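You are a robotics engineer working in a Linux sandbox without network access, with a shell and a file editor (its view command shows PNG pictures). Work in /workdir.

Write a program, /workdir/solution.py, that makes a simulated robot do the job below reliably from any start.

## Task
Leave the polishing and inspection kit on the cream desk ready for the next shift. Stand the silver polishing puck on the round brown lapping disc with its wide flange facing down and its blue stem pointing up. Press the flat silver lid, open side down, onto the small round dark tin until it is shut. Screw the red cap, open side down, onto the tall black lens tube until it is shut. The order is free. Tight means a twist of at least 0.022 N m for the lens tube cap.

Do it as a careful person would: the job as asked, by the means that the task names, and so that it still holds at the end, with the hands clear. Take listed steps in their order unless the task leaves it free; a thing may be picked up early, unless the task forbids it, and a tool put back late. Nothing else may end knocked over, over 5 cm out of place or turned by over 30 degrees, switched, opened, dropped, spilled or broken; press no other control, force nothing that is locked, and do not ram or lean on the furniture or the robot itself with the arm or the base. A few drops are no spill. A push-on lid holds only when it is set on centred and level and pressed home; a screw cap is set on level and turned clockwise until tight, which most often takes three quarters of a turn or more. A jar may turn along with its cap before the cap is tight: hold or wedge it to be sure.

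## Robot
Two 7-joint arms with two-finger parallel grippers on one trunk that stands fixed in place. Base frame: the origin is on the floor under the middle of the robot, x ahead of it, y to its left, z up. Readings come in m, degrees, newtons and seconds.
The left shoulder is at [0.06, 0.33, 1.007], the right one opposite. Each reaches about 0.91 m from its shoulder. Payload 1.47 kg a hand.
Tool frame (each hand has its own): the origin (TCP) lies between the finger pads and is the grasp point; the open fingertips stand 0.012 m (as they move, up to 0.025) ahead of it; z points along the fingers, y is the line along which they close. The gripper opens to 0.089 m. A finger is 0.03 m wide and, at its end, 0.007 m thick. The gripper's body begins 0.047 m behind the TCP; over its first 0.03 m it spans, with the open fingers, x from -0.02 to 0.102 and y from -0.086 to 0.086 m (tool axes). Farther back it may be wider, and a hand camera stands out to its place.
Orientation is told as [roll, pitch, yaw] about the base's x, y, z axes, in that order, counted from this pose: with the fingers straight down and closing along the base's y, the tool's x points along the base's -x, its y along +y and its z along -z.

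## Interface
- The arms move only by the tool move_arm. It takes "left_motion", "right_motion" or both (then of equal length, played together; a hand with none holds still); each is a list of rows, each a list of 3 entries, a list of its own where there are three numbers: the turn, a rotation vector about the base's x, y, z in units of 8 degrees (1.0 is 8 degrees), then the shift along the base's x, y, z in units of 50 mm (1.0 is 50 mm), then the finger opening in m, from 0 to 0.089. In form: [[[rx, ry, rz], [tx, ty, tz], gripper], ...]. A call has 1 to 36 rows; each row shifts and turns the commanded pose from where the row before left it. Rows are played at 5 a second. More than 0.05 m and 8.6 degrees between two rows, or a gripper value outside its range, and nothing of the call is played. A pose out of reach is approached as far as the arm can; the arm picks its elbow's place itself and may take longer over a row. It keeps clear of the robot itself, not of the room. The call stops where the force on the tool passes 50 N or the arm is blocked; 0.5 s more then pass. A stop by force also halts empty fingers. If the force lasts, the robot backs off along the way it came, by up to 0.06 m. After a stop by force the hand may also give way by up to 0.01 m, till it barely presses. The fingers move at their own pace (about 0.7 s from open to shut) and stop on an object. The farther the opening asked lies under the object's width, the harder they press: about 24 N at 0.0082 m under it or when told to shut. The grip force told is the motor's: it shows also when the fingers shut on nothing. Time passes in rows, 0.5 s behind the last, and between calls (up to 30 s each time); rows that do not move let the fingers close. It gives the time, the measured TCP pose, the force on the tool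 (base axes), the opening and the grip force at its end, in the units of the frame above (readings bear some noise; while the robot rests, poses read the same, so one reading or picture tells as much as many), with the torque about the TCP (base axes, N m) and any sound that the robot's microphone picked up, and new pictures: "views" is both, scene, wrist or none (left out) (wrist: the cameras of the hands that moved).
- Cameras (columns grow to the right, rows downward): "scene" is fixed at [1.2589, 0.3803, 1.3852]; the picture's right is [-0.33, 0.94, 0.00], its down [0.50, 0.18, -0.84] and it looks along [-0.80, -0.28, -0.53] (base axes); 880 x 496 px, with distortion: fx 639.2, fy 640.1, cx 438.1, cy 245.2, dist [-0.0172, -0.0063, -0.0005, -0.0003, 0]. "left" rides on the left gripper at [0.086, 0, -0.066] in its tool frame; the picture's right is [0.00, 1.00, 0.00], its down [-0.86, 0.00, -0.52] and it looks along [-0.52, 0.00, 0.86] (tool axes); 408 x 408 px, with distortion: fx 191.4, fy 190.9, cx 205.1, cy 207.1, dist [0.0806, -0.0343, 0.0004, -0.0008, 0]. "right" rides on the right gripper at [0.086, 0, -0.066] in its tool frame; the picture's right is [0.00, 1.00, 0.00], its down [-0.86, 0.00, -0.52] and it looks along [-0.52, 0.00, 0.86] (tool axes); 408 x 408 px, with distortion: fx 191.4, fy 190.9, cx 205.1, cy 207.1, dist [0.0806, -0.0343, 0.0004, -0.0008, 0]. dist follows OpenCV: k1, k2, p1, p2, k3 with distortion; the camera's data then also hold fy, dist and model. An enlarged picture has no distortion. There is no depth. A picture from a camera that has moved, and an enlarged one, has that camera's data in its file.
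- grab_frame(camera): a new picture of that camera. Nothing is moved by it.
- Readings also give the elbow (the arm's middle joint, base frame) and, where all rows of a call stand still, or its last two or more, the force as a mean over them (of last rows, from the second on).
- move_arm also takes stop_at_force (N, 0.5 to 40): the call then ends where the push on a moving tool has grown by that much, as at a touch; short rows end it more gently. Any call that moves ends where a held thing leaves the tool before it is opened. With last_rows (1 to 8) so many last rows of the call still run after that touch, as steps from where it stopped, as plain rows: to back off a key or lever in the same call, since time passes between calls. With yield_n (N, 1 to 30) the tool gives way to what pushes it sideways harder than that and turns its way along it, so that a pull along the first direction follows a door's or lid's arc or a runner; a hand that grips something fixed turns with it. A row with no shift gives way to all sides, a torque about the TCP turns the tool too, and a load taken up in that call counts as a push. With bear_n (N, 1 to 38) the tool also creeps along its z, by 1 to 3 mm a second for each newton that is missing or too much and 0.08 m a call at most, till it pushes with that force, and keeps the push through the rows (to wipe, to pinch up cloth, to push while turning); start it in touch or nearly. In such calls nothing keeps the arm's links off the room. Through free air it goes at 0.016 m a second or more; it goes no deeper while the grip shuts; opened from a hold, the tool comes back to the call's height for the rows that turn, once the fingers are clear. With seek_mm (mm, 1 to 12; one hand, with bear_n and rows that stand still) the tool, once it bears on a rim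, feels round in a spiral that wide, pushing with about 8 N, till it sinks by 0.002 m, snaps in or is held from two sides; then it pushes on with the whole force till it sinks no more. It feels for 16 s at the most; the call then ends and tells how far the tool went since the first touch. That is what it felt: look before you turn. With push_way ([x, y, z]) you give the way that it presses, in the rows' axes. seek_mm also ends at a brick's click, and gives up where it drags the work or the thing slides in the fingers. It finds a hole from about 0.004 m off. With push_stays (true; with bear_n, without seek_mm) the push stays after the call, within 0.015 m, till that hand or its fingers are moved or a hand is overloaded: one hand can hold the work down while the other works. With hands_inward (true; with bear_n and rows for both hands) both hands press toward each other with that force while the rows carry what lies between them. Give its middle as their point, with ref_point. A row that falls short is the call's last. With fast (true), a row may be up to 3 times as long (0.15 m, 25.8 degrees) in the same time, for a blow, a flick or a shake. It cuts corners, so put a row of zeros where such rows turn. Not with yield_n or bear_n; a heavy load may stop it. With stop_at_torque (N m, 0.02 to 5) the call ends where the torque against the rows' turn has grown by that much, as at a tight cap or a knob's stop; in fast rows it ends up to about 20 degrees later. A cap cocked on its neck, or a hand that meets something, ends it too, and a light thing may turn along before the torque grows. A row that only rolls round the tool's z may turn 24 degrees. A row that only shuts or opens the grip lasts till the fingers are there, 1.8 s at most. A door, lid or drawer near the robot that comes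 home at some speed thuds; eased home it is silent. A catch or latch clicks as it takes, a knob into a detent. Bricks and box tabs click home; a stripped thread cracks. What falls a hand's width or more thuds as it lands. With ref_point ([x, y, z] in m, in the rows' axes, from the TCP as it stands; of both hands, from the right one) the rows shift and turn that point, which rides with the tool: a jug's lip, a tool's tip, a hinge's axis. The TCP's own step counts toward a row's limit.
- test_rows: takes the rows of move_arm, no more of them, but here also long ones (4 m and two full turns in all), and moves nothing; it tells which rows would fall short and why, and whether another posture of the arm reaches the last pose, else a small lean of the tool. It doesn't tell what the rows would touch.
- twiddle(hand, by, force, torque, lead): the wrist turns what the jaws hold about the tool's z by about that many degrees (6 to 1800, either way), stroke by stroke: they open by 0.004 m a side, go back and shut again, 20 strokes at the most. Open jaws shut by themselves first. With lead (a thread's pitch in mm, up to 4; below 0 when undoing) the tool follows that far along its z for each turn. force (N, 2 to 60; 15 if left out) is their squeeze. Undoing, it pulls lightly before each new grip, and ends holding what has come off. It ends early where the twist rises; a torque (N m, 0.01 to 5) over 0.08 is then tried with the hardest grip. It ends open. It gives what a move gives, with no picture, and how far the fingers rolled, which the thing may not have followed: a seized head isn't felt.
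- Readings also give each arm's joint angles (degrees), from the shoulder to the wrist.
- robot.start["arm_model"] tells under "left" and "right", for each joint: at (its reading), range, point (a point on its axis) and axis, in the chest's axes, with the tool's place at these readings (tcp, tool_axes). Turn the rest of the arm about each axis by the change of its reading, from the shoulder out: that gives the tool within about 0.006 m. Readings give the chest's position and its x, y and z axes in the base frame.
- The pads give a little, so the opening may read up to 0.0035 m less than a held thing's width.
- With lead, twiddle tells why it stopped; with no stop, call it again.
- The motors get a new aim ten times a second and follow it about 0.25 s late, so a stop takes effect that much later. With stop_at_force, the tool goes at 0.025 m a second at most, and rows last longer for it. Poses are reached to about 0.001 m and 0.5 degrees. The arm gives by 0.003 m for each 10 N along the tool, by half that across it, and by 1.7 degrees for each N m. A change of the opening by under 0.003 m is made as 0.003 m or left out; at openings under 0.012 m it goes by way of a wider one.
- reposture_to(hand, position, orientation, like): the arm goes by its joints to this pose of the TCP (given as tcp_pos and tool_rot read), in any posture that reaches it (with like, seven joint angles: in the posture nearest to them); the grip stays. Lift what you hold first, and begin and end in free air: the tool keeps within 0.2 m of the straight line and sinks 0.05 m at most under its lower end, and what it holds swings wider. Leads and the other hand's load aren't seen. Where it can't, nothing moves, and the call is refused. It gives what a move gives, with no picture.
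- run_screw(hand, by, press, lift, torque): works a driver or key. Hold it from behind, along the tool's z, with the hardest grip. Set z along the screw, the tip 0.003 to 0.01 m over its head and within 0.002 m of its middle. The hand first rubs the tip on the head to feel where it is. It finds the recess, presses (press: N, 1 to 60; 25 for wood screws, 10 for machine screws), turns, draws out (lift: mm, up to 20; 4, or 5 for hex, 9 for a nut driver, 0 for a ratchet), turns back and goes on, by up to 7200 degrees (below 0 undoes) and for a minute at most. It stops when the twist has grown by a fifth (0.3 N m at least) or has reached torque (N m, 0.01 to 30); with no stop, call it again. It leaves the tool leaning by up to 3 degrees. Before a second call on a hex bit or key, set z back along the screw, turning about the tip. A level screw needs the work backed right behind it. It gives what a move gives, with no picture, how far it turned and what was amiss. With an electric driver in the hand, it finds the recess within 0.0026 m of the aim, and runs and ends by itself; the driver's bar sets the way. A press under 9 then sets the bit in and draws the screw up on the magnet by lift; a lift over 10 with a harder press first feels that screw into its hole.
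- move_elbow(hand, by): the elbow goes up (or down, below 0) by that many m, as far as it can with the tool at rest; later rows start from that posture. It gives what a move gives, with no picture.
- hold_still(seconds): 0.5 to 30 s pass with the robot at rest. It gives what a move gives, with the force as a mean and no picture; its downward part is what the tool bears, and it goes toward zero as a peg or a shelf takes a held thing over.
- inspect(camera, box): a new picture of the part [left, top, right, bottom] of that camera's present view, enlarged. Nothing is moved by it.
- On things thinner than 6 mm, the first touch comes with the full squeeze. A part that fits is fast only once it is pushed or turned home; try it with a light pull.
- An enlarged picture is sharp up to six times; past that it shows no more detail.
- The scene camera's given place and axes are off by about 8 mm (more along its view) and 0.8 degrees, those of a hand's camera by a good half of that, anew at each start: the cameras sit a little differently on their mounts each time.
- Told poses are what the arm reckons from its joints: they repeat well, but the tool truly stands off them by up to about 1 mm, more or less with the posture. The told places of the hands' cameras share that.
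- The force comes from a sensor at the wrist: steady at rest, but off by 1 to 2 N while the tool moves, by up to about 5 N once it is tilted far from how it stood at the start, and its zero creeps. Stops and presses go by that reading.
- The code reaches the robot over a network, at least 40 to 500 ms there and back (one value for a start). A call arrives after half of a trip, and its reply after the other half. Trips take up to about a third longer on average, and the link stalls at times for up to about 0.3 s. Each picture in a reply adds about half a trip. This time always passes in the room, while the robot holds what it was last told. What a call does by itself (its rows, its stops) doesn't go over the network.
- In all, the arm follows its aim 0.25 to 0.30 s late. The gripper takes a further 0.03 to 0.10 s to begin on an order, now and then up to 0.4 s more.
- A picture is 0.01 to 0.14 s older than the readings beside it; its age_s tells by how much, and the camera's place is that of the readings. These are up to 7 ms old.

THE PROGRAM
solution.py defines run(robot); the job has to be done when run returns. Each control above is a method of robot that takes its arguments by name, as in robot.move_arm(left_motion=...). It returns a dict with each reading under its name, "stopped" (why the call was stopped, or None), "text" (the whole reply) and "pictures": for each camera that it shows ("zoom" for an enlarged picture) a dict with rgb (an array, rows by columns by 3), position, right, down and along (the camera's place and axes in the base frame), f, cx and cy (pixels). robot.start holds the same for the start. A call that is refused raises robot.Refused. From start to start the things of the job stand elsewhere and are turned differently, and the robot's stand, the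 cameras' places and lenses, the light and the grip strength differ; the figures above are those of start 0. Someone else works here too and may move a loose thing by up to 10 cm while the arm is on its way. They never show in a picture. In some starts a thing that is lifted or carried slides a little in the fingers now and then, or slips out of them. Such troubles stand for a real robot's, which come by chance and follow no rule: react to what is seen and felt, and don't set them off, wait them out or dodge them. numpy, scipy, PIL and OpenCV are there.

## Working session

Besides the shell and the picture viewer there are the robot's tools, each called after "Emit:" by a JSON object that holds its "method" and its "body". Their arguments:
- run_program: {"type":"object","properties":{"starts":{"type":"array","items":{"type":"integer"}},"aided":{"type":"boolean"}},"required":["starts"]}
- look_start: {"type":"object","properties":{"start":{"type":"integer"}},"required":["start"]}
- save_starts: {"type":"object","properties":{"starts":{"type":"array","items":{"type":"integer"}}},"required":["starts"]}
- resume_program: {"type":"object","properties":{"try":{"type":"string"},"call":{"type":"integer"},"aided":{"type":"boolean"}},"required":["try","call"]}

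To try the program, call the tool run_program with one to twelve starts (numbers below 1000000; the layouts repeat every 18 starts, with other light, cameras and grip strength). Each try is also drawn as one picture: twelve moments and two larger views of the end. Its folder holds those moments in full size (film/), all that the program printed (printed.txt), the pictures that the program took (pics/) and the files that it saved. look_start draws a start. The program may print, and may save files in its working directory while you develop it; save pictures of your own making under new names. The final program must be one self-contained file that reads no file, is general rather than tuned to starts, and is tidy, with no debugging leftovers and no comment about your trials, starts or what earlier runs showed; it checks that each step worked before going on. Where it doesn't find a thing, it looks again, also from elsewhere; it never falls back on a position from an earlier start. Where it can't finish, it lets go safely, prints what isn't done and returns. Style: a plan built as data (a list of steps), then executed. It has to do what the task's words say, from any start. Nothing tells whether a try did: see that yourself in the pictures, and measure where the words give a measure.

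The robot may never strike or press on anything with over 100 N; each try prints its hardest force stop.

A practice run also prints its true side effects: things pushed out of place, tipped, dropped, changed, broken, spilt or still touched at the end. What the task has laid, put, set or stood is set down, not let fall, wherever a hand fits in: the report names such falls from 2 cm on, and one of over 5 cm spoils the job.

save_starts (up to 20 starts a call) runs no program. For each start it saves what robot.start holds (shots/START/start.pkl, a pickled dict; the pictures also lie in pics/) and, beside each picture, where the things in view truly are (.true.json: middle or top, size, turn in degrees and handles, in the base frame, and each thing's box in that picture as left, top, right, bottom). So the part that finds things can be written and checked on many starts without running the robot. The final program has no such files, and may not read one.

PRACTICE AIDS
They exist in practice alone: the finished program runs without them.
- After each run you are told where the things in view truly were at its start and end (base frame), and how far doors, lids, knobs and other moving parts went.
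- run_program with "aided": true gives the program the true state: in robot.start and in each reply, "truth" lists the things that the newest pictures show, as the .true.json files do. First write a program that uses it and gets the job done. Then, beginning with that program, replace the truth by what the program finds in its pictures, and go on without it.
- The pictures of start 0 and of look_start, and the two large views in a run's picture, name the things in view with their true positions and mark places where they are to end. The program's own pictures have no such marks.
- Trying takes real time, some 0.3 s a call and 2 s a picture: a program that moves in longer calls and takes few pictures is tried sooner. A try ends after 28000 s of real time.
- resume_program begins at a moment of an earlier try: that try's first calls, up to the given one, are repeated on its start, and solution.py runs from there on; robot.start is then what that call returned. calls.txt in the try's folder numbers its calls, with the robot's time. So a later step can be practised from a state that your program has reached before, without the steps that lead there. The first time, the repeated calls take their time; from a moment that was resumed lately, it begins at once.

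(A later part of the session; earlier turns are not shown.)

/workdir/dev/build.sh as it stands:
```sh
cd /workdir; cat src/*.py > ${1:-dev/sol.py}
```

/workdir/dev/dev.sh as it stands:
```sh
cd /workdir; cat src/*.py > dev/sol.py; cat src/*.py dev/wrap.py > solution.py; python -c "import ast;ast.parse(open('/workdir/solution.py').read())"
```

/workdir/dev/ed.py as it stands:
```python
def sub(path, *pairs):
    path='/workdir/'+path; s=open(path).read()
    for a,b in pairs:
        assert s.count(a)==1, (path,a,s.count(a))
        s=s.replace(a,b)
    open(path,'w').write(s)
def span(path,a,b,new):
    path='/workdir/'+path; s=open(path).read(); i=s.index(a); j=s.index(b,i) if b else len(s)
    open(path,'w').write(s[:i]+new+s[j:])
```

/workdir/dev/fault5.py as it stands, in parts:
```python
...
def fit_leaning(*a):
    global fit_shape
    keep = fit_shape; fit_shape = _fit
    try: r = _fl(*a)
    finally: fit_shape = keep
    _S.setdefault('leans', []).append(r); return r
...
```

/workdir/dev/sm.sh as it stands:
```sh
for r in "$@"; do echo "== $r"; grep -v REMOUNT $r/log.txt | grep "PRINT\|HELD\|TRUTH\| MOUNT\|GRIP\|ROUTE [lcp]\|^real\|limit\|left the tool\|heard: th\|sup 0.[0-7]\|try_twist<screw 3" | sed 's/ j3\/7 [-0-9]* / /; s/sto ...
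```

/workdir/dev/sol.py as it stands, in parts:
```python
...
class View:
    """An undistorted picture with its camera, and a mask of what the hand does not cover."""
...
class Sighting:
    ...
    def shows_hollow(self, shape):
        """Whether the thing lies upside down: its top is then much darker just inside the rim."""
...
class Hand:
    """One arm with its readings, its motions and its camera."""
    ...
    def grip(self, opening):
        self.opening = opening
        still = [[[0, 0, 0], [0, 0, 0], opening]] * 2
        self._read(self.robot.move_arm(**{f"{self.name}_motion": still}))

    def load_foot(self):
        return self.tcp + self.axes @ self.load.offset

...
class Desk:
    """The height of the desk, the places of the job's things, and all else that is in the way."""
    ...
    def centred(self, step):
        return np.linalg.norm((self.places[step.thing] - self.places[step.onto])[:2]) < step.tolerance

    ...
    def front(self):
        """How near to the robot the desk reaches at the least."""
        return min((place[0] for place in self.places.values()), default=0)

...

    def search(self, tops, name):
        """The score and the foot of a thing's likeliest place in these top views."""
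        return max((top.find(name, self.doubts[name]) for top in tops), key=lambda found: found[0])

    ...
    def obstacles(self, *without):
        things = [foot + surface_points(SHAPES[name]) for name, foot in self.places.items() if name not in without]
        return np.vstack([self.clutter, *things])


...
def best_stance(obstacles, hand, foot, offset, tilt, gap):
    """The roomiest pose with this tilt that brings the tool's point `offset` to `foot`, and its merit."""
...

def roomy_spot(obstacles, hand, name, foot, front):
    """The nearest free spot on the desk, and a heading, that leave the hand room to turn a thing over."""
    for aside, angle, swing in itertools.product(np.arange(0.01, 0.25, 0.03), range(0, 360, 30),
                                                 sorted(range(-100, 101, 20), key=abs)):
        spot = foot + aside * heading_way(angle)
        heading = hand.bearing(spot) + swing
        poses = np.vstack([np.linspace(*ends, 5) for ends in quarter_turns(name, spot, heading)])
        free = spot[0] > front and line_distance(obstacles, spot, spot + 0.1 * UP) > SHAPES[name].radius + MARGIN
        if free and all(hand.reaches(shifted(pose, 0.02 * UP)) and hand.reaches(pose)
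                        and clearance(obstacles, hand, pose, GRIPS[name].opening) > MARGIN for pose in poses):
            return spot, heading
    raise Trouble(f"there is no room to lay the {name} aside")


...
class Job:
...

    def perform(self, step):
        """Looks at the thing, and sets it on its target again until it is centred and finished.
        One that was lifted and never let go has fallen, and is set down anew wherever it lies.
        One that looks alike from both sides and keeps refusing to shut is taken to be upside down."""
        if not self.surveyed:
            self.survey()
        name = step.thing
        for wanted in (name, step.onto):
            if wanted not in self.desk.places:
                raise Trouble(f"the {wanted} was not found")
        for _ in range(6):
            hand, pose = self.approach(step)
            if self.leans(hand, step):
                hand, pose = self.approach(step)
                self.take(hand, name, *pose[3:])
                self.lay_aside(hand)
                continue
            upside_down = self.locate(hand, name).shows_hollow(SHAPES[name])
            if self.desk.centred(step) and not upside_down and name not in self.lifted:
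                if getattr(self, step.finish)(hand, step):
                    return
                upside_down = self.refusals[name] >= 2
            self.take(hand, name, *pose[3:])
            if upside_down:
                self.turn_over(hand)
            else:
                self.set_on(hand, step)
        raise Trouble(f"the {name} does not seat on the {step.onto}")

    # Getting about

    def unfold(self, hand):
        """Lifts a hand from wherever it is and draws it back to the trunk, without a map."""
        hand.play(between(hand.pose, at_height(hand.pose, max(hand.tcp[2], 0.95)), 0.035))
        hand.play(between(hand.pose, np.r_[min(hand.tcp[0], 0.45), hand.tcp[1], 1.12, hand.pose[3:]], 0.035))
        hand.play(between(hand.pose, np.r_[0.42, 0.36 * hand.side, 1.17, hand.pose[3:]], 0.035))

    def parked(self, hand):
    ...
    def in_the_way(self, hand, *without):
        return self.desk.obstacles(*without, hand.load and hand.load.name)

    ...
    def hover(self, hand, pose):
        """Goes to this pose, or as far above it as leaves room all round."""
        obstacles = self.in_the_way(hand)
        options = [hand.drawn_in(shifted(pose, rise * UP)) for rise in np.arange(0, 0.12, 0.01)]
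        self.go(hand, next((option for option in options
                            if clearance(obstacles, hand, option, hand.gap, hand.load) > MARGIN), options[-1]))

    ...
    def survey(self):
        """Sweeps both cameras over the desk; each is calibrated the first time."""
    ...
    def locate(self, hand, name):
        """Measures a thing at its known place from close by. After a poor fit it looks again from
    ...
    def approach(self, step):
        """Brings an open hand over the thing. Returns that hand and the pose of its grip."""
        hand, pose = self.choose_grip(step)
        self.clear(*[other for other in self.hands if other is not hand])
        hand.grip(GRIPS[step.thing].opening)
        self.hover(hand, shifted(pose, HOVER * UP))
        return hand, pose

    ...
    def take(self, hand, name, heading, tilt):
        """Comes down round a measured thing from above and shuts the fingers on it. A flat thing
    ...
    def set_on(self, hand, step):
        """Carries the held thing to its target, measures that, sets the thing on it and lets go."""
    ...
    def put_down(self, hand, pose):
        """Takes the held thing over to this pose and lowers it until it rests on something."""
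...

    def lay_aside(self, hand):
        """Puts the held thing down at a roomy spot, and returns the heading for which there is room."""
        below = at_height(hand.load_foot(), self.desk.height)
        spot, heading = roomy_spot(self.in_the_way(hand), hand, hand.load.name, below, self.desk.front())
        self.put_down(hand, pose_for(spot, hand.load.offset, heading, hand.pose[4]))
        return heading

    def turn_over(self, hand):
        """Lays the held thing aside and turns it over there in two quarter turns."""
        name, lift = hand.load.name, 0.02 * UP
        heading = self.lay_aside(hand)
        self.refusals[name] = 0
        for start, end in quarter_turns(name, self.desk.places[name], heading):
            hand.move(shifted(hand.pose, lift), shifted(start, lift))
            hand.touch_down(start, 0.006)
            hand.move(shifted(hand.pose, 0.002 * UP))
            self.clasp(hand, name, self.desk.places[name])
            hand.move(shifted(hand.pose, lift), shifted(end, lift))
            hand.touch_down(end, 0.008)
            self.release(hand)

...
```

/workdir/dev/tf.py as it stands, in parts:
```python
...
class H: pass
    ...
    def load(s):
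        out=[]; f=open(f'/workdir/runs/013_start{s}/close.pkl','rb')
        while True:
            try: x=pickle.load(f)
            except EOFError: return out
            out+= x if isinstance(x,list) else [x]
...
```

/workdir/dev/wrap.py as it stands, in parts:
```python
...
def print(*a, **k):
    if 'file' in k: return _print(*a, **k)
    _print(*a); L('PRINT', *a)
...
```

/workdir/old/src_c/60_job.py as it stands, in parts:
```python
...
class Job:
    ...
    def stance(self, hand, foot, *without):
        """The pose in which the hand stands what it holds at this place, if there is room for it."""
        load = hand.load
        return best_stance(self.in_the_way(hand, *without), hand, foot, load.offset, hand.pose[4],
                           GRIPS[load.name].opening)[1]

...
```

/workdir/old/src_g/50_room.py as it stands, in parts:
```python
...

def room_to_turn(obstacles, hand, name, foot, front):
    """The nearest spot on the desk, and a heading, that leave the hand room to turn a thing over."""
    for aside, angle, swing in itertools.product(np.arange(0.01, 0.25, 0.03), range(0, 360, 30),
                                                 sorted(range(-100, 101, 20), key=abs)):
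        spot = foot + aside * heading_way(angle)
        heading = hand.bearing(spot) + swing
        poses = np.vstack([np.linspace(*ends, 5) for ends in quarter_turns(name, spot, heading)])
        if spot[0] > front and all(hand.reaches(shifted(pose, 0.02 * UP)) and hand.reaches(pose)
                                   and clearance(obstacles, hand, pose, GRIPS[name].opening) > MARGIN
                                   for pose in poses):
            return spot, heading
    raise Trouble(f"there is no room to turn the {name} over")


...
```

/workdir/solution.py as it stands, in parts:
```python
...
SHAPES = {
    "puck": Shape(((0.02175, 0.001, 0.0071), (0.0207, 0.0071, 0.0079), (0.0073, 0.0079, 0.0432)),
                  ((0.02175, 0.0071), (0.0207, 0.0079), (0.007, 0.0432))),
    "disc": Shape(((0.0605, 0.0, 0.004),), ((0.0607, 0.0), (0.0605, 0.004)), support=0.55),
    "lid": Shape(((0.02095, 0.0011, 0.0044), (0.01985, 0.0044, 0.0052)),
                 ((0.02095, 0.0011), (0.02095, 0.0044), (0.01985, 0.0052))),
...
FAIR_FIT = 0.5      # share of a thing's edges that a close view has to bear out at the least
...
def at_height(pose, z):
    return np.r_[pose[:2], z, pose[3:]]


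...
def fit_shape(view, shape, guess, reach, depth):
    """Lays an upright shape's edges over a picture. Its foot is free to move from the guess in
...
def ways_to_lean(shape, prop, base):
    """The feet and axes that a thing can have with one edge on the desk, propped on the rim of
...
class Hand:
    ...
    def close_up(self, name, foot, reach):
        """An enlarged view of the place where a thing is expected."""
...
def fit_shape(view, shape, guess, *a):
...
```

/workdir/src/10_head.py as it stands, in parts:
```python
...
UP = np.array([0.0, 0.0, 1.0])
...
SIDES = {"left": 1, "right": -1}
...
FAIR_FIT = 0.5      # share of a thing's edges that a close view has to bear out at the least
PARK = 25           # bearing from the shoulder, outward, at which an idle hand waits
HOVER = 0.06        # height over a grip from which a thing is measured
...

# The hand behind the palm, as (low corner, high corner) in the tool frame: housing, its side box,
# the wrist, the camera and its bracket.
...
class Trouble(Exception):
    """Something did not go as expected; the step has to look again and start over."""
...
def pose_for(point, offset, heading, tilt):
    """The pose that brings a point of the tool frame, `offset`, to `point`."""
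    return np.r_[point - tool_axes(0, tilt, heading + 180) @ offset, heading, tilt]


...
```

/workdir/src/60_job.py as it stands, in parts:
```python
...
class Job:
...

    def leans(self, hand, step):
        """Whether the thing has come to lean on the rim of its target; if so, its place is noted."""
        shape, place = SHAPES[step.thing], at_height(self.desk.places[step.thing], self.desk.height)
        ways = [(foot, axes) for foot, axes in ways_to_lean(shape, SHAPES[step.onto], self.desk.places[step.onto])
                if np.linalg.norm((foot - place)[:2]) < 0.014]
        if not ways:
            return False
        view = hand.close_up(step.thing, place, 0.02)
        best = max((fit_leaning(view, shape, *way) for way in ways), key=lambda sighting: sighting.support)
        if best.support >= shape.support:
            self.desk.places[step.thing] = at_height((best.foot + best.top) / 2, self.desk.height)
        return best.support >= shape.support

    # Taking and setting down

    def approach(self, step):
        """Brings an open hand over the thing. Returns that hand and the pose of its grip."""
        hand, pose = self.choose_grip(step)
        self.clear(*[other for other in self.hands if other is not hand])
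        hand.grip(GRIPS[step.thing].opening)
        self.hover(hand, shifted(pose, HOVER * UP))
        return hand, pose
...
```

```bash
cd /workdir && python3 - <<'E'
import sys; sys.path.insert(0,'dev')
from ed import *
span('src/60_job.py','    def leans','    # Taking and setting down','''    def leans(self, hand, step):
        """Whether the thing has come to lean on the rim of its target; if so, its place is noted."""
        shape, place = SHAPES[step.thing], self.desk.places[step.thing]
        ways = [(foot, axes) for foot, axes in ways_to_lean(shape, SHAPES[step.onto], self.desk.places[step.onto])
                if np.linalg.norm((foot - place)[:2]) < 0.014]
        if not ways:
            return False
        view = hand.close_up(step.thing, place, 0.02)
        best = max((fit_leaning(view, shape, *way) for way in ways), key=lambda sighting: sighting.support)
        if best.support <= max(fit_shape(view, shape, place, 0.012, 0.002).support, FAIR_FIT):
            return False
        self.desk.places[step.thing] = at_height((best.foot + best.top) / 2, self.desk.height)
        return True

''')
E
sh dev/dev.sh && cat dev/fault5.py >> solution.py; awk 'length>120' src/*.py
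```

```text
(no output)
```

Emit:
{"method": "run_program", "body": {"starts": [145,142,94,149], "aided": true}}

```text
start 145: the program ran to its end; ended at 1358 s after 773 calls; force stops 0; side effects: none; picture: runs/038_start145/film.png
truly, at the start (base frame, m): polishing puck middle [0.784, 0.145, 0.771], turned -16.0 degrees; lapping disc middle [0.6, 0.134, 0.752], turned 26.0 degrees; gel tin middle [0.629, -0.114, 0.758], turned -2.0 degrees; extra long lens tube middle [0.53, -0.153, 0.8], turned 148.0 degrees; spare amplifier middle [0.62, 0.89, 1.03], turned -108.0 degrees; spare lamp supply current dial middle [0.444, 0.863, 0.848], turned to 0.0 degrees (shut 0.0, open 180.0); lens tube cap middle [0.627, -0.35, 0.756], turned -90.0 degrees; mounted lens middle [0.6, 0.503, 0.756], turned -90.0 degrees; gel tin lid middle [0.637, -0.17, 0.752], turned -90.0 degrees; spare lamp supply middle [0.62, 0.89, 0.85], turned -108.0 degrees; stereo microscope power button middle [0.633, 0.433, 0.778], slid to -0.0 (shut 0.0, open 0.002); lens case middle [0.712, -0.441, 0.761], turned -90.0 degrees; microscope head middle [0.762, 0.363, 1.02], slid to 0.0238 (shut 0.0, open 0.024); parts box middle [0.729, -0.562, 0.8], turned -96.0 degrees; parts box middle [0.817, -0.15, 0.775], turned -90.0 degrees
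truly, at the end (base frame, m): polishing puck middle [0.6, 0.134, 0.775], turned 42.0 degrees; lapping disc middle [0.6, 0.134, 0.752], turned 26.0 degrees; gel tin middle [0.63, -0.115, 0.758], turned -1.0 degrees; extra long lens tube middle [0.531, -0.154, 0.8], turned 147.0 degrees; mounted lens middle [0.6, 0.503, 0.756], turned -90.0 degrees; microscope head middle [0.762, 0.363, 1.02], slid to 0.0238 (shut 0.0, open 0.024); microscope zoom knob middle [0.786, 0.41, 1.01], turned to 0.0 degrees (shut 0.0, open 120.0); lens tube cap middle [0.531, -0.154, 0.858], turned -61.0 degrees; parts box middle [0.729, -0.562, 0.8], turned -96.0 degrees; spare lamp supply current dial middle [0.444, 0.863, 0.848], turned to 0.0 degrees (shut 0.0, open 180.0); lens case middle [0.712, -0.441, 0.761], turned -90.0 degrees
truly, parts that move: spare lamp supply current dial turns from 0 (shut) to 180 (open) degrees: 0 at the start, 0 to 0 on the way, 0 at the end; stereo microscope power button slides from 0 (shut) to 2 (open) mm: -0 at the start, -0 to -0 on the way, -0 at the end; microscope head slides from 0 (shut) to 24 (open) mm: 23.8 at the start, 23.8 to 23.8 on the way, 23.8 at the end; microscope zoom knob turns from 0 (shut) to 120 (open) degrees: 0 at the start, 0 to 0 on the way, 0 at the end
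trouble while trying to press the lid onto the tin: forced drop
done: screw the cap onto the lens tube
trouble while trying to stand the puck on the lapping disc: forced drop
trouble while trying to press the lid onto the tin: the lid is not where it was expected
trouble while trying to stand the puck on the lapping disc: the puck slipped out of the fingers
trouble while trying to press the lid onto the tin: the lid is not where it was expected
trouble while trying to stand the puck on the lapping disc: forced drop
trouble while trying to press the lid onto the tin: the lid slipped out of the fingers
trouble while trying to stand the puck on the lapping disc: the puck is not where it was expected
trouble while trying to press the lid onto the tin: the lid slipped out of the fingers
trouble while trying to stand the puck on the lapping disc: the puck slipped out of the fingers
trouble while trying to press the lid onto the tin: the lid is not where it was expected
done: stand the puck on the lapping disc
done: press the lid onto the tin

start 142: the program ran to its end; ended at 1520 s after 756 calls; force stops 0; side effects: none; picture: runs/038_start142/film.png
truly, at the start (base frame, m): polishing puck middle [0.753, 0.151, 0.771], turned -35.0 degrees; lapping disc middle [0.635, 0.129, 0.752], turned -5.0 degrees; gel tin middle [0.627, -0.006, 0.758], turned 171.0 degrees; extra long lens tube middle [0.544, -0.163, 0.8], turned -109.0 degrees; lens tube cap middle [0.57, -0.28, 0.756], turned -90.0 degrees; gel tin lid middle [0.58, -0.1, 0.752], turned -90.0 degrees; spare lamp supply current dial middle [0.444, 0.863, 0.848], turned to 0.0 degrees (shut 0.0, open 180.0); mounted lens middle [0.6, 0.503, 0.756], turned -90.0 degrees; spare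 amplifier middle [0.62, 0.89, 1.03], turned -108.0 degrees; lens case middle [0.655, -0.371, 0.761], turned -90.0 degrees; stereo microscope power button middle [0.633, 0.433, 0.778], slid to -0.0 (shut 0.0, open 0.002); microscope head middle [0.762, 0.363, 1.02], slid to 0.0238 (shut 0.0, open 0.024); parts box middle [0.76, -0.08, 0.775], turned -90.0 degrees
truly, at the end (base frame, m): polishing puck middle [0.635, 0.129, 0.775], turned 11.0 degrees; lapping disc middle [0.635, 0.129, 0.752], turned -5.0 degrees; gel tin middle [0.627, -0.006, 0.758], turned 171.0 degrees; extra long lens tube middle [0.544, -0.163, 0.8], turned -107.0 degrees; mounted lens middle [0.6, 0.503, 0.756], turned -90.0 degrees; microscope head middle [0.762, 0.363, 1.02], slid to 0.0238 (shut 0.0, open 0.024); parts box middle [0.672, -0.492, 0.8], turned -96.0 degrees; microscope zoom knob middle [0.786, 0.41, 1.01], turned to 0.0 degrees (shut 0.0, open 120.0); lens tube cap middle [0.544, -0.163, 0.858], turned -77.0 degrees; lens case middle [0.655, -0.371, 0.761], turned -90.0 degrees; spare lamp supply current dial middle [0.444, 0.863, 0.848], turned to 0.0 degrees (shut 0.0, open 180.0)
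truly, parts that move: spare lamp supply current dial turns from 0 (shut) to 180 (open) degrees: 0 at the start, 0 to 0 on the way, 0 at the end; stereo microscope power button slides from 0 (shut) to 2 (open) mm: -0 at the start, -0 to -0 on the way, -0 at the end; microscope head slides from 0 (shut) to 24 (open) mm: 23.8 at the start, 23.8 to 23.8 on the way, 23.8 at the end; microscope zoom knob turns from 0 (shut) to 120 (open) degrees: 0 at the start, 0 to 0 on the way, 0 at the end; microscope focus knob turns from 0 (shut) to 300 (open) degrees: 297.5 at the start, 297.5 to 297.5 on the way, 297.5 at the end
trouble while trying to press the lid onto the tin: forced drop
done: screw the cap onto the lens tube
trouble while trying to stand the puck on the lapping disc: forced drop
trouble while trying to press the lid onto the tin: no grip takes the lid to the tin
trouble while trying to stand the puck on the lapping disc: forced drop
trouble while trying to press the lid onto the tin: no grip takes the lid to the tin
done: stand the puck on the lapping disc
trouble while trying to press the lid onto the tin: no grip takes the lid to the tin
trouble while trying to press the lid onto the tin: the lid slipped out of the fingers
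trouble while trying to press the lid onto the tin: the lid is not where it was expected
trouble while trying to press the lid onto the tin: the lid is not where it was expected
trouble while trying to press the lid onto the tin: the lid is not where it was expected
trouble while trying to press the lid onto the tin: the lid is not where it was expected
trouble while trying to press the lid onto the tin: no grip takes the lid to the tin
trouble while trying to press the lid onto the tin: no grip takes the lid to the tin
trouble while trying to press the lid onto the tin: the lid is not where it was expected
not done: press the lid onto the tin

start 94: the program ran to its end; ended at 1426 s after 839 calls; force stops 0; side effects: none; picture: runs/038_start94/film.png
truly, at the start (base frame, m): polishing puck middle [0.717, 0.125, 0.771], turned -87.0 degrees; lapping disc middle [0.589, 0.081, 0.752], turned -34.0 degrees; gel tin middle [0.64, -0.051, 0.758], turned -68.0 degrees; extra long lens tube middle [0.693, -0.203, 0.8], turned -117.0 degrees; lens tube cap middle [0.57, -0.235, 0.756], turned -90.0 degrees; spare lamp supply current dial middle [0.444, 0.863, 0.848], turned to 0.0 degrees (shut 0.0, open 180.0); mounted lens middle [0.6, 0.503, 0.756], turned -90.0 degrees; gel tin lid middle [0.58, -0.055, 0.752], turned -90.0 degrees; stereo microscope power button middle [0.633, 0.433, 0.778], slid to -0.0 (shut 0.0, open 0.002); spare amplifier middle [0.62, 0.89, 1.03], turned -108.0 degrees; lens case middle [0.655, -0.326, 0.761], turned -90.0 degrees; microscope head middle [0.762, 0.363, 1.02], slid to 0.0238 (shut 0.0, open 0.024); parts box middle [0.672, -0.447, 0.8], turned -96.0 degrees
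truly, at the end (base frame, m): polishing puck middle [0.621, 0.005, 0.773], turned -73.0 degrees; lapping disc middle [0.589, 0.081, 0.752], turned -35.0 degrees; gel tin middle [0.64, -0.051, 0.758], turned -68.0 degrees; extra long lens tube middle [0.691, -0.205, 0.8], turned -115.0 degrees; mounted lens middle [0.6, 0.503, 0.756], turned -90.0 degrees; microscope head middle [0.762, 0.363, 1.02], slid to 0.0238 (shut 0.0, open 0.024); parts box middle [0.672, -0.447, 0.8], turned -96.0 degrees; microscope zoom knob middle [0.786, 0.41, 1.01], turned to 0.0 degrees (shut 0.0, open 120.0); lens case middle [0.655, -0.326, 0.761], turned -90.0 degrees; spare lamp supply current dial middle [0.444, 0.863, 0.848], turned to 0.0 degrees (shut 0.0, open 180.0)
truly, parts that move: spare lamp supply current dial turns from 0 (shut) to 180 (open) degrees: 0 at the start, 0 to 0 on the way, 0 at the end; stereo microscope power button slides from 0 (shut) to 2 (open) mm: -0 at the start, -0 to -0 on the way, -0 at the end; microscope head slides from 0 (shut) to 24 (open) mm: 23.8 at the start, 23.8 to 23.8 on the way, 23.8 at the end; microscope zoom knob turns from 0 (shut) to 120 (open) degrees: 0 at the start, 0 to 0 on the way, 0 at the end
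trouble while trying to press the lid onto the tin: forced drop
done: screw the cap onto the lens tube
trouble while trying to stand the puck on the lapping disc: forced drop
trouble while trying to press the lid onto the tin: forced drop
trouble while trying to stand the puck on the lapping disc: there is no room to lay the puck aside
done: press the lid onto the tin
trouble while trying to stand the puck on the lapping disc: there is no room to lay the puck aside
trouble while trying to stand the puck on the lapping disc: there is no room to lay the puck aside
trouble while trying to stand the puck on the lapping disc: there is no room to lay the puck aside
trouble while trying to stand the puck on the lapping disc: there is no room to lay the puck aside
trouble while trying to stand the puck on the lapping disc: there is no room to lay the puck aside
trouble while trying to stand the puck on the lapping disc: there is no room to lay the puck aside
trouble while trying to stand the puck on the lapping disc: there is no room to lay the puck aside
trouble while trying to stand the puck on the lapping disc: there is no room to lay the puck aside
trouble while trying to stand the puck on the lapping disc: there is no room to lay the puck aside
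trouble while trying to stand the puck on the lapping disc: there is no room to lay the puck aside
not done: stand the puck on the lapping disc

start 149: the program ran to its end; ended at 1437 s after 833 calls; force stops 0; side effects: none; picture: runs/038_start149/film.png
truly, at the start (base frame, m): polishing puck middle [0.699, 0.179, 0.771], turned 76.0 degrees; lapping disc middle [0.569, 0.187, 0.752], turned 92.0 degrees; gel tin middle [0.562, 0.07, 0.758], turned -73.0 degrees; extra long lens tube middle [0.57, -0.186, 0.8], turned -76.0 degrees; spare lamp supply current dial middle [0.444, 0.863, 0.848], turned to 0.0 degrees (shut 0.0, open 180.0); spare amplifier middle [0.62, 0.89, 1.03], turned -108.0 degrees; lens tube cap middle [0.57, -0.251, 0.756], turned -90.0 degrees; gel tin lid middle [0.58, -0.071, 0.752], turned -90.0 degrees; spare lamp supply middle [0.62, 0.89, 0.85], turned -108.0 degrees; mounted lens middle [0.6, 0.503, 0.756], turned -90.0 degrees; stereo microscope power button middle [0.633, 0.433, 0.778], slid to -0.0 (shut 0.0, open 0.002); lens case middle [0.655, -0.342, 0.761], turned -90.0 degrees; microscope zoom knob middle [0.786, 0.41, 1.01], turned to 0.0 degrees (shut 0.0, open 120.0); microscope head middle [0.762, 0.363, 1.02], slid to 0.0238 (shut 0.0, open 0.024); parts box middle [0.76, -0.051, 0.775], turned -90.0 degrees; parts box middle [0.672, -0.463, 0.8], turned -96.0 degrees
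truly, at the end (base frame, m): polishing puck middle [0.57, 0.187, 0.775], turned 126.0 degrees; lapping disc middle [0.569, 0.187, 0.752], turned 92.0 degrees; gel tin middle [0.561, 0.069, 0.758], turned -73.0 degrees; extra long lens tube middle [0.572, -0.184, 0.8], turned -76.0 degrees; mounted lens middle [0.6, 0.503, 0.756], turned -90.0 degrees; microscope head middle [0.762, 0.363, 1.02], slid to 0.0238 (shut 0.0, open 0.024); parts box middle [0.672, -0.463, 0.8], turned -96.0 degrees; microscope zoom knob middle [0.786, 0.41, 1.01], turned to 0.0 degrees (shut 0.0, open 120.0); lens tube cap middle [0.572, -0.184, 0.858], turned -11.0 degrees; lens case middle [0.655, -0.342, 0.761], turned -90.0 degrees
truly, parts that move: spare lamp supply current dial turns from 0 (shut) to 180 (open) degrees: 0 at the start, 0 to 0 on the way, 0 at the end; stereo microscope power button slides from 0 (shut) to 2 (open) mm: -0 at the start, -0 to -0 on the way, -0 at the end; microscope zoom knob turns from 0 (shut) to 120 (open) degrees: 0 at the start, 0 to 0 on the way, 0 at the end; microscope head slides from 0 (shut) to 24 (open) mm: 23.8 at the start, 23.8 to 23.8 on the way, 23.8 at the end; microscope focus knob turns from 0 (shut) to 300 (open) degrees: 297.5 at the start, 297.5 to 297.5 on the way, 297.5 at the end
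trouble while trying to press the lid onto the tin: forced drop
done: screw the cap onto the lens tube
trouble while trying to stand the puck on the lapping disc: forced drop
trouble while trying to press the lid onto the tin: there is no room to lay the lid aside
trouble while trying to stand the puck on the lapping disc: forced drop
trouble while trying to press the lid onto the tin: there is no room to lay the lid aside
done: stand the puck on the lapping disc
trouble while trying to press the lid onto the tin: there is no room to lay the lid aside
trouble while trying to press the lid onto the tin: there is no room to lay the lid aside
trouble while trying to press the lid onto the tin: forced drop
trouble while trying to press the lid onto the tin: there is no room to lay the lid aside
trouble while trying to press the lid onto the tin: there is no room to lay the lid aside
trouble while trying to press the lid onto the tin: there is no room to lay the lid aside
trouble while trying to press the lid onto the tin: the lid slipped out of the fingers
done: press the lid onto the tin
```

```bash
cd /workdir && sh dev/build.sh solution.py; for s in 145 142; do echo "=== $s"; grep -n "PRINT\|TRUTH \(lid\|puck\)\|DIGEST\|GRIP \(lid\|puck\)\|FIT.*\(lid\|puck\)" runs/038_start$s/log.txt | awk '/PRINT drop/{p=1} p' | sed "s/PRINT trouble while trying to [^:]*:/TROUBLE/; s/DIGEST [0-9]*s desk [0-9.]* [0-9]*/DIGEST/; s/'//g; s/cap: [^,]*, //; s/tube: [^,]*, //; s/ bearing.* room/ room/; s/ d \[[^]]*\]//; s/:   /:/" | head -62 | cut -c1-150; done
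```

```text
=== 145
107:PRINT drop lid 28 355
108:TRUTH lid [0.658, -0.118, 0.789] [0.66, -0.116, 0.763] tilt 30
111:TROUBLE forced drop
134:DIGEST {lid: [602 504] e[-58 620], tin: [632 -115] e[3 -1], puck: [783 146] e[-1 1], disc: [602 133] e[2 -1]}
160:PRINT done: screw the cap onto the lens tube
163:GRIP puck left [-14.3 10.0] room 40.0 1.0s
167:FIT 19 puck [785.45 144.73 750.25] sup 0.86 true [0.784, 0.145] 0.75 0
176:PRINT drop puck 76 82
177:TRUTH puck [0.611, 0.209, 0.816] [0.612, 0.223, 0.771] tilt 0
180:TROUBLE forced drop
203:DIGEST {lid: [601 504] e[-59 620], tin: [632 -115] e[3 -1], puck: [614 222] e[2 -1], disc: [602 138] e[2 4]}
204:GRIP lid left [-22.2 5.0] room 24.7 0.8s
208:FIT 21 lid [596.13 499.20 749.27] sup 0.36 true [0.66, -0.116] 0.748 30
210:FIT 22 lid [596.74 499.12 749.44] sup 0.31 true [0.66, -0.116] 0.748 30
211:TROUBLE the lid is not where it was expected
234:DIGEST {lid: [668 -106] e[8 10], tin: [631 -115] e[2 -1], puck: [614 222] e[2 -1], disc: [603 138] e[3 4]}
235:GRIP puck left [-101.0 0.0] room 17.2 1.3s
239:FIT 23 puck [612.91 222.82 749.01] sup 0.89 true [0.612, 0.223] 0.75 0
240:PRINT LEAN puck False 6 0.68 tilt 7 0s true 0 [0 -6 5]
241:FIT 24 puck [613.58 222.80 749.73] sup 0.91 true [0.612, 0.223] 0.75 0
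251:TROUBLE the puck slipped out of the fingers
274:DIGEST {lid: [404 -681] e[-256 -565], tin: [632 -115] e[3 -1], puck: [610 181] e[2 -1], disc: [602 137] e[2 3]}
275:GRIP lid right [-45.6 0.0] room 40.0 0.7s
279:FIT 25 lid [392.02 -671.98 749.93] sup 0.15 true [0.66, -0.116] 0.748 30
281:FIT 26 lid [387.22 -661.35 752.29] sup 0.23 true [0.66, -0.116] 0.748 30
282:TROUBLE the lid is not where it was expected
305:DIGEST {puck: [610 181] e[2 -1], disc: [602 137] e[2 3], lid: [601 504] e[-59 620], tin: [633 -115] e[4 -1]}
306:GRIP puck left [-15.2 0.0] room 17.4 1.2s
310:FIT 27 puck [608.92 181.84 753.76] sup 0.85 true [0.608, 0.182] 0.754 0
319:PRINT drop puck 64 252
320:TRUTH puck [0.581, 0.074, 0.817] [0.58, 0.068, 0.775] tilt 9
323:TROUBLE forced drop
346:DIGEST {puck: [609 182] e[29 114], disc: [601 134] e[1 0], lid: [667 -106] e[7 10], tin: [632 -115] e[3 -1]}
347:GRIP lid right [10.3 0.0] room 11.8 0.8s
351:FIT 29 lid [661.62 -118.02 749.14] sup 0.42 true [0.66, -0.116] 0.748 30
352:PRINT LEAN lid True 24 0.83 tilt 25 1s true 30 [3 -1 1]
353:GRIP lid right [-0.6 0.0] room 9.3 0.8s
367:TRUTH lid [0.58, -0.256, 0.763] [0.578, -0.258, 0.752] tilt 0
369:GRIP lid right [-1.9 0.0] room 27.5 0.7s
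372:FIT 30 lid [580.49 -258.93 751.09] sup 0.93 true [0.578, -0.258] 0.75 0
388:TROUBLE the lid slipped out of the fingers
389:TRUTH lid [0.642, -0.116, 0.77] [0.658, -0.124, 0.762] tilt 29
412:DIGEST {puck: [609 182] e[29 114], disc: [601 134] e[1 0], lid: [658 -116] e[0 8], tin: [632 -115] e[3 -1]}
413:GRIP puck left [-15.1 0.0] room 17.4 1.2s
417:FIT 32 puck [602.66 172.70 754.62] sup 0.27 true [0.58, 0.068] 0.749 9
419:FIT 33 puck [596.22 171.99 752.58] sup 0.32 true [0.58, 0.068] 0.749 9
420:TROUBLE the puck is not where it was expected
443:DIGEST {lid: [656 -116] e[-2 8], tin: [631 -115] e[2 -1], puck: [580 72] e[0 4], disc: [603 139] e[3 5]}
444:GRIP lid right [-0.3 0.0] room 8.1 0.9s
448:FIT 34 lid [658.84 -125.02 749.32] sup 0.42 true [0.658, -0.124] 0.749 29
449:PRINT LEAN lid True 28 0.88 tilt 29 1s true 29 [2 -1 0]
450:GRIP lid right [-21.1 0.0] room 10.3 0.8s
464:TRUTH lid [0.578, -0.264, 0.762] [0.576, -0.266, 0.752] tilt 0
466:GRIP lid right [7.2 0.0] room 25.3 0.7s
469:FIT 35 lid [578.43 -267.79 750.57] sup 0.92 true [0.576, -0.266] 0.75 0
487:TROUBLE the lid slipped out of the fingers
510:DIGEST {lid: [631 -115] e[32 11], tin: [631 -115] e[3 -1], puck: [580 72] e[0 4], disc: [603 139] e[3 5]}
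511:GRIP puck left [-26.4 0.0] room 17.4 1.3s
515:FIT 37 puck [581.25 71.18 753.29] sup 0.57 true [0.58, 0.068] 0.749 9
516:PRINT LEAN puck True 10 0.81 tilt 8 0s true 9 [1 1 -1]
517:GRIP puck left [-26.6 0.0] room 13.4 1.2s
522:TRUTH puck [0.58, 0.068, 0.775] [0.58, 0.068, 0.775] tilt 0
=== 142
105:PRINT drop lid 27 74
106:TRUTH lid [0.634, 0.019, 0.788] [0.636, 0.023, 0.763] tilt 30
109:TROUBLE forced drop
132:DIGEST {lid: [640 22] e[4 -1], tin: [627 -5] e[0 1], puck: [751 154] e[-2 3], disc: [636 130] e[1 1]}
159:PRINT done: screw the cap onto the lens tube
162:GRIP puck left [-54.3 10.0] room 19.1 1.1s
166:FIT 18 puck [753.49 150.27 750.81] sup 0.90 true [0.753, 0.151] 0.75 0
177:PRINT drop puck 78 168
178:TRUTH puck [0.558, 0.144, 0.816] [0.545, 0.145, 0.771] tilt 0
181:TROUBLE forced drop
204:DIGEST {lid: [641 23] e[5 -0], tin: [628 -4] e[1 2], puck: [545 150] e[0 5], disc: [636 129] e[1 0]}
205:TROUBLE no grip takes the lid to the tin
226:DIGEST {lid: [640 22] e[4 -1], tin: [627 -8] e[0 -2], puck: [546 149] e[1 4], disc: [636 130] e[1 1]}
227:GRIP puck left [-10.5 0.0] room 21.6 1.3s
231:FIT 20 puck [545.11 144.42 750.59] sup 0.89 true [0.545, 0.145] 0.75 0
232:PRINT LEAN puck False 1 0.67 tilt 5 0s true 0 [4 -1 5]
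233:FIT 21 puck [545.06 144.35 750.42] sup 0.89 true [0.545, 0.145] 0.75 0
245:PRINT drop puck 71 252
246:TRUTH puck [0.614, 0.061, 0.812] [0.612, 0.049, 0.773] tilt 6
247:TRUTH lid [0.636, 0.023, 0.763] [0.647, 0.018, 0.762] tilt 28
250:TROUBLE forced drop
273:DIGEST {lid: [648 14] e[1 -4], tin: [627 -7] e[0 -1], puck: [613 51] e[1 2], disc: [636 130] e[1 1]}
274:GRIP lid left [-38.2 0.0] room 3.4 1.4s
278:FIT 23 lid [652.60 17.25 769.40] sup 0.43 true [0.647, 0.018] 0.747 28
279:PRINT LEAN lid True 31 0.87 tilt 29 1s true 28 [1 -1 -0]
280:TROUBLE no grip takes the lid to the tin
303:DIGEST {lid: [648 15] e[1 -3], tin: [627 -6] e[0 -0], puck: [613 51] e[1 2], disc: [636 130] e[1 1]}
304:GRIP puck left [-36.8 0.0] room 13.4 1.4s
308:FIT 24 puck [612.17 49.77 751.27] sup 0.65 true [0.612, 0.049] 0.749 6
309:PRINT LEAN puck True 7 0.91 tilt 5 0s true 6 [0 -1 1]
310:GRIP puck left [-47.0 0.0] room 13.4 1.5s
322:TRUTH puck [0.572, 0.048, 0.774] [0.571, 0.05, 0.771] tilt 0
324:GRIP puck left [-38.9 0.0] room 25.5 1.4s
327:FIT 25 puck [571.23 49.29 750.41] sup 0.87 true [0.571, 0.05] 0.75 0
338:GRIP puck left [-19.3 0.0] room 17.4 1.3s
341:FIT 27 puck [635.76 128.21 754.47] sup 0.85 true [0.635, 0.129] 0.754 0
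343:PRINT done: stand the puck on the lapping disc
346:GRIP lid left [-38.2 0.0] room 3.4 1.5s
350:FIT 29 lid [652.27 17.42 769.32] sup 0.38 true [0.647, 0.018] 0.747 28
351:PRINT LEAN lid True 31 0.88 tilt 29 1s true 28 [1 -1 -0]
352:TROUBLE no grip takes the lid to the tin
375:DIGEST {puck: [636 128] e[1 -1], disc: [636 128] e[1 -1], lid: [651 16] e[4 -2], tin: [627 -7] e[0 -1]}
376:GRIP lid left [22.1 0.0] room 2.6 1.4s
380:FIT 30 lid [645.05 16.78 750.87] sup 0.49 true [0.647, 0.018] 0.747 28
381:PRINT LEAN lid True 28 0.91 tilt 25 1s true 28 [1 -1 0]
382:GRIP lid left [32.0 15.0] room 3.8 1.5s
396:TROUBLE the lid slipped out of the fingers
419:DIGEST {puck: [636 128] e[1 -1], disc: [636 128] e[1 -1], lid: [668 -3] e[0 2], tin: [627 -7] e[0 -1]}
420:GRIP lid left [-8.7 0.0] room 3.2 1.4s
424:FIT 31 lid [669.08 -5.75 750.87] sup 0.34 true [0.668, -0.005] 0.75 180
425:PRINT LEAN lid False 14 0.24 tilt 29 1s true 180 [-16 0 15]
426:FIT 32 lid [668.92 -5.79 750.79] sup 0.36 true [0.668, -0.005] 0.75 180
428:FIT 33 lid [668.73 -5.71 750.34] sup 0.40 true [0.668, -0.005] 0.75 180
429:TROUBLE the lid is not where it was expected
452:DIGEST {puck: [636 128] e[1 -1], disc: [636 128] e[1 -1], lid: [667 -4] e[-1 1], tin: [628 -4] e[1 2]}
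453:GRIP lid right [-1.8 0.0] room 2.5 1.5s
457:FIT 34 lid [668.47 -5.63 750.67] sup 0.36 true [0.668, -0.005] 0.75 180
458:PRINT LEAN lid False 18 0.33 tilt 33 1s true 180 [-17 -2 16]
459:FIT 35 lid [668.44 -5.63 750.56] sup 0.37 true [0.668, -0.005] 0.75 180
461:FIT 36 lid [668.31 -5.77 750.10] sup 0.40 true [0.668, -0.005] 0.75 180
462:TROUBLE the lid is not where it was expected
485:DIGEST {puck: [636 128] e[1 -1], disc: [636 128] e[1 -1], lid: [669 -3] e[1 2], tin: [628 -4] e[1 2]}
```

```bash
cd /workdir && python3 - <<'E'
from PIL import Image
import pickle,glob
ims=[]
for n in (32,33,35):
    ims.append(Image.fromarray(pickle.load(open(f'runs/038_start142/fit{n}.pkl','rb'))[0]['log']))
ims.append(Image.open('runs/038_start142/fit35_lid.jpg'))
W=Image.new('RGB',(4*380,380))
for i,im in enumerate(ims): W.paste(im.resize((380,380)),(i*380,0))
W.save('dev/o145.png')
E
for s in 145 142 149 94; do echo == $s; grep -B3 "slipped" runs/038_start$s/log.txt | grep "left tool\|HELD\|TRUTH" | sed 's/ F \[.*g / g /; s/ j3.7 [-0-9]* [-0-9]*//' | cut -c1-130; done; sed -n 380,398p runs/038_start142/log.txt | cut -c1-150
```

```text
== 145
   HELD puck [-11.2 15.0 -42.4] tilt 0
295 521s l move<go<hover 15 [605.9 163.3 835.5] [-0.1 -0.2 136.8] g left tool
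   HELD lid [2.2 14.1 -58.8] tilt 12
456 790s r move<_l<set_on 3 [654.5 -123.3 851.1] [-0.3 -0.2 -109.2] g left tool
   HELD lid [-33.5 1.3 -26.9] tilt 28
567 979s r move<land<_l 3 [630.9 -115.5 810.5] [0.0 0.0 -159.5] g left tool
   HELD puck [15.6 12.9 -56.2] tilt 7
615 1057s l move<go<put_down 7 [558.7 56.7 849.0] [0.3 0.1 151.2] g left tool
== 142
   HELD lid [33.3 -30.3 -67.1] tilt 180
459 941s l move<go<put_down 21 [630.5 17.6 845.4] [0.1 15.3 -167.2] g left tool
== 149
   HELD lid [-3.4 -1.5 -17.6] tilt 0
764 1323s l touch_down<put_down<lay_aside 34 3 [559.8 -3.7 790.9] [0.0 -0.2 -114.0] g left tool
== 94
   FIT 30 lid [645.05 16.78 750.87] d [-6.3 0.4 0.4] sup 0.49 true [0.647, 0.018] 0.747 28
PRINT LEAN lid True 28 0.91 tilt 25 1s true 28 [1 -1 0]
   GRIP lid left [32.0 15.0] bearing -28 room 3.8 1.5s
451 923s l grip<approach<perform 2 [651.3 17.1 835.6] [0.0 0.0 -157.9] F [0.2 -0.1 0.0] Tz 0.01 g 53.9 0.1 j3/7 -3 49 
452 926s l move<go<hover 9 [648.6 18.3 837.9] [0.0 15.0 -147.9] F [0.5 0.1 0.2] Tz 0.0 g 53.9 j3/7 -10 69 
453 927s l move<take<perform 1 [648.7 18.6 838.1] [0.0 15.0 -147.9] F [0.5 0.2 0.4] Tz 0.01 g 53.9 j3/7 -10 69 
454 930s l move<touch_down<take 12 5 [649.5 18.3 782.8] [0.0 14.9 -147.9] F [0.4 0.4 0.5] Tz 0.01 g 53.9 j3/7 -10 70 
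455 934s l touch_down<take<perform 20 3 [649.5 18.2 775.8] [0.0 14.9 -147.9] F [0.4 0.2 1.0] Tz 0.02 g 53.9 j3/7 -10 70 row 15: force changed 
456 935s l move<settle<take 1 [648.6 18.7 777.4] [0.0 15.0 -147.9] F [0.5 0.3 0.4] Tz 0.01 g 53.9 j3/7 -10 70 
457 936s l move<settle<take 1 [648.5 17.9 778.6] [0.0 15.0 -148.5] F [0.5 0.3 0.3] Tz 0.01 g 53.9 j3/7 -10 70 
458 938s l grip<clasp<take 2 [649.1 18.5 779.3] [0.0 15.0 -148.4] F [0.5 0.2 0.4] Tz 0.01 g 42.5 27.5 j3/7 -10 70 
   REMOUNT left [1.3 0.5 -2.8] [-0.15 0.07 -0.14] z750.4
   REMOUNT right [-1.3 -2.1 -7.6] [0.02 -0.77 -0.21] z750.4
   ROUTE lid +50  (0)
   HELD lid [33.3 -30.3 -67.1] tilt 180
459 941s l move<go<put_down 21 [630.5 17.6 845.4] [0.1 15.3 -167.2] F [0.5 0.1 0.4] Tz 0.01 g 0.0 j3/7 -6 52 row 7: held thing left tool
PRINT trouble while trying to press the lid onto the tin: the lid slipped out of the fingers
460 944s l move<go<clear 15 [393.6 147.6 1077.0] [0.1 0.1 151.3] F [0.1 -0.5 -0.5] Tz 0.01 g 0.0 j3/7 0 0 
461 948s l repose<clear<run 0 [404.6 489.7 1077.0] [-0.1 0.0 -155.0] F [0.3 -0.3 -0.1] Tz -0.01 g 0.0 j3/7 2 0 
```

View /workdir/dev/o145.png

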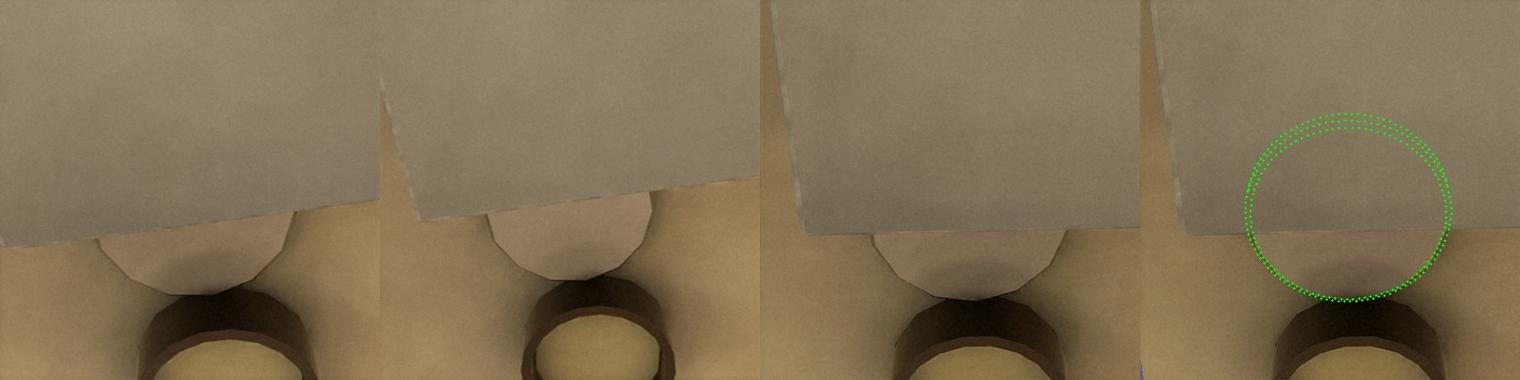

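```bash
cd /workdir && python3 - <<'E'
import sys; sys.path.insert(0,'dev')
from ed import *
span('src/60_job.py','    def perform','    # Getting about','''    def perform(self, step):
        """Looks at the thing, and sets it on its target again until it is centred and finished.
        One that was lifted and never let go has fallen, and is set down anew wherever it lies.
        One that looks alike from both sides and keeps refusing to shut is taken to be upside down."""
        name = step.thing
        if not self.surveyed:
            self.survey()
        if step.onto not in self.desk.places:
            raise Trouble(f"the {step.onto} was not found")
        if (name in self.lifted or self.desk.doubts[name]) and self.find_leaning(step):
            hand, pose = self.approach(step)
            self.take(hand, name, *pose[3:])
            self.set_on(hand, step)
        if name not in self.desk.places:
            raise Trouble(f"the {name} was not found")
        for _ in range(6):
            hand, pose = self.approach(step)
            upside_down = self.locate(hand, name).shows_hollow(SHAPES[name])
            if self.desk.centred(step) and not upside_down and name not in self.lifted:
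                if getattr(self, step.finish)(hand, step):
                    return
                upside_down = self.refusals[name] >= 2
            self.take(hand, name, *pose[3:])
            if upside_down:
                self.turn_over(hand)
            else:
                self.set_on(hand, step)
        raise Trouble(f"the {name} does not seat on the {step.onto}")

''')
span('src/60_job.py','    def leans','    # Taking and setting down','''    def find_leaning(self, step):
        """Looks all round the target. If the thing leans on its rim, notes where and returns True."""
        shape, base = SHAPES[step.thing], self.desk.places[step.onto]
        ways = list(ways_to_lean(shape, SHAPES[step.onto], base))
        stances = [(*best_stance(self.desk.obstacles(), hand, base, OVERLOOK, 0, 0.0), hand) for hand in self.hands]
        _, pose, hand = max(stances, key=lambda stance: stance[0] - np.linalg.norm(base - stance[2].shoulder))
        if pose is None or not ways:
            return False
        hand.grip(0.0)
        self.hover(hand, pose)
        view = hand.close_up(step.onto, base, 2 * shape.radius)
        best = max((fit_leaning(view, shape, *way) for way in ways), key=lambda sighting: sighting.support)
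        place = at_height((best.foot + best.top) / 2, self.desk.height)
        if best.support < max(fit_shape(view, shape, place, 0.012, 0.002).support, LEANING_FIT):
            return False
        self.desk.settle_at(step.thing, place)
        return True

''')
span('src/60_job.py','    def lay_aside','        for start, end in quarter_turns','''    def turn_over(self, hand):
        """Puts the held thing down at a roomy spot and turns it over there in two quarter turns."""
        name, lift = hand.load.name, 0.02 * UP
        spot, heading = room_to_turn(self.in_the_way(hand), hand, name, at_height(hand.load_foot(), self.desk.height),
                                     self.desk.front())
        self.put_down(hand, pose_for(spot, hand.load.offset, heading, hand.pose[4]))
        self.refusals[name] = 0
''')
sub('src/60_job.py',('self.desk.settle_at(','self.desk.note_leaning('))
sub('src/50_room.py',('def roomy_spot','def room_to_turn'),('there is no room to lay the {name} aside','there is no room to turn the {name} over'),
('''    def search(self, tops, name):''','''    def note_leaning(self, name, place):
        """Notes the place of a leaning thing, whose raised edges the survey took for low clutter."""
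        self.places[name] = place
        self.clutter = self.clutter[np.linalg.norm((self.clutter - place) / [0.05, 0.05, 0.04], axis=1) > 1]

    def search(self, tops, name):'''))
sub('src/10_head.py',('''PARK = 25 ''','''LEANING_FIT = 0.6   # the same for a thing that is taken to lean on another
PARK = 25 '''),
('''# The hand behind the palm''','''# Where a thing's foot lies in the tool frame while the camera looks all round it.
OVERLOOK = np.array([0.045, 0.0, 0.11])

# The hand behind the palm'''))
E
sh dev/build.sh; awk 'length>120' src/*.py
cat > dev/t15.py <<'E'
import sys,pickle,glob,time,copy; sys.path.insert(0,'dev')
from sol import *
def mk(d):
    v=View.__new__(View); v.__dict__.update(d); v.log=np.log(d['log'].astype(np.float32)+20); return v
for f in sorted(glob.glob('runs/037_*/lean*.pkl')):
    d,tin,tl,tt=pickle.load(open(f,'rb')); t=time.time(); v=mk(d); sh=SHAPES['lid']
    b=max((fit_leaning(v,sh,*w) for w in ways_to_lean(sh,SHAPES['tin'],tin+[0.003,0.001,0])),key=lambda s:s.support); p=at_height((b.foot+b.top)/2,tin[2])
    print(f,tl['tilt'],f'{time.time()-t:.1f}s',round(b.support,2),round(fit_shape(v,sh,p,0.012,0.002).support,2),((p-tl['centre'])*1000).round()[:2])
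def H(n):
    h=Hand.__new__(Hand); h.side=SIDES[n]; h.shoulder=np.array([0.06,0.33*h.side,1.007]); return h
for s in (149,94,142,145):
    _,_,d=pickle.load(open(f'runs/038_start{s}/digest4.pkl','rb')); D=Desk(); D.__dict__.update(d)
    for n in SIDES:
        t=time.time()
        try: r=room_to_turn(D.obstacles('lid'),H(n),'lid',D.places['tin'],D.front()); r=(r[0].round(3),round(r[1]))
        except Trouble as e: r=e
        print(s,n,D.places['tin'].round(3),round(D.front(),3),r,f'{time.time()-t:.1f}s')
E
python3 dev/t15.py
```

```text
runs/037_start142/lean1_0.pkl 31 9.7s 0.86 0.58 [ 0. -1.]
runs/037_start142/lean1_1.pkl 31 9.7s 0.85 0.6 [ 0. -1.]
runs/037_start149/lean1_0.pkl 0 9.2s 0.35 0.32 [2. 5.]
runs/037_start149/lean1_1.pkl 0 9.4s 0.41 0.3 [-0.  3.]
runs/037_start149/lean2_0.pkl 180 8.8s 0.31 0.29 [ 38. -12.]
runs/037_start149/lean2_1.pkl 180 9.2s 0.32 0.31 [ 40. -11.]
runs/037_start94/lean1_0.pkl 32 9.4s 0.81 0.3 [-1. -2.]
runs/037_start94/lean1_1.pkl 32 8.8s 0.78 0.37 [-1. -2.]
149 left [0.563 0.073 0.75 ] 0.563 there is no room to turn the lid over 0.8s
149 right [0.563 0.073 0.75 ] 0.563 there is no room to turn the lid over 0.7s
94 left [ 0.641 -0.052  0.75 ] 0.59 there is no room to turn the lid over 1.0s
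94 right [ 0.641 -0.052  0.75 ] 0.59 there is no room to turn the lid over 1.1s
142 left [ 0.628 -0.004  0.751] 0.545 there is no room to turn the lid over 1.2s
142 right [ 0.628 -0.004  0.751] 0.545 there is no room to turn the lid over 1.2s
145 left [ 0.632 -0.115  0.751] 0.533 (array([ 0.567, -0.003,  0.751]), 27) 1.0s
145 right [ 0.632 -0.115  0.751] 0.533 (array([ 0.597, -0.055,  0.751]), -53) 0.4s
```

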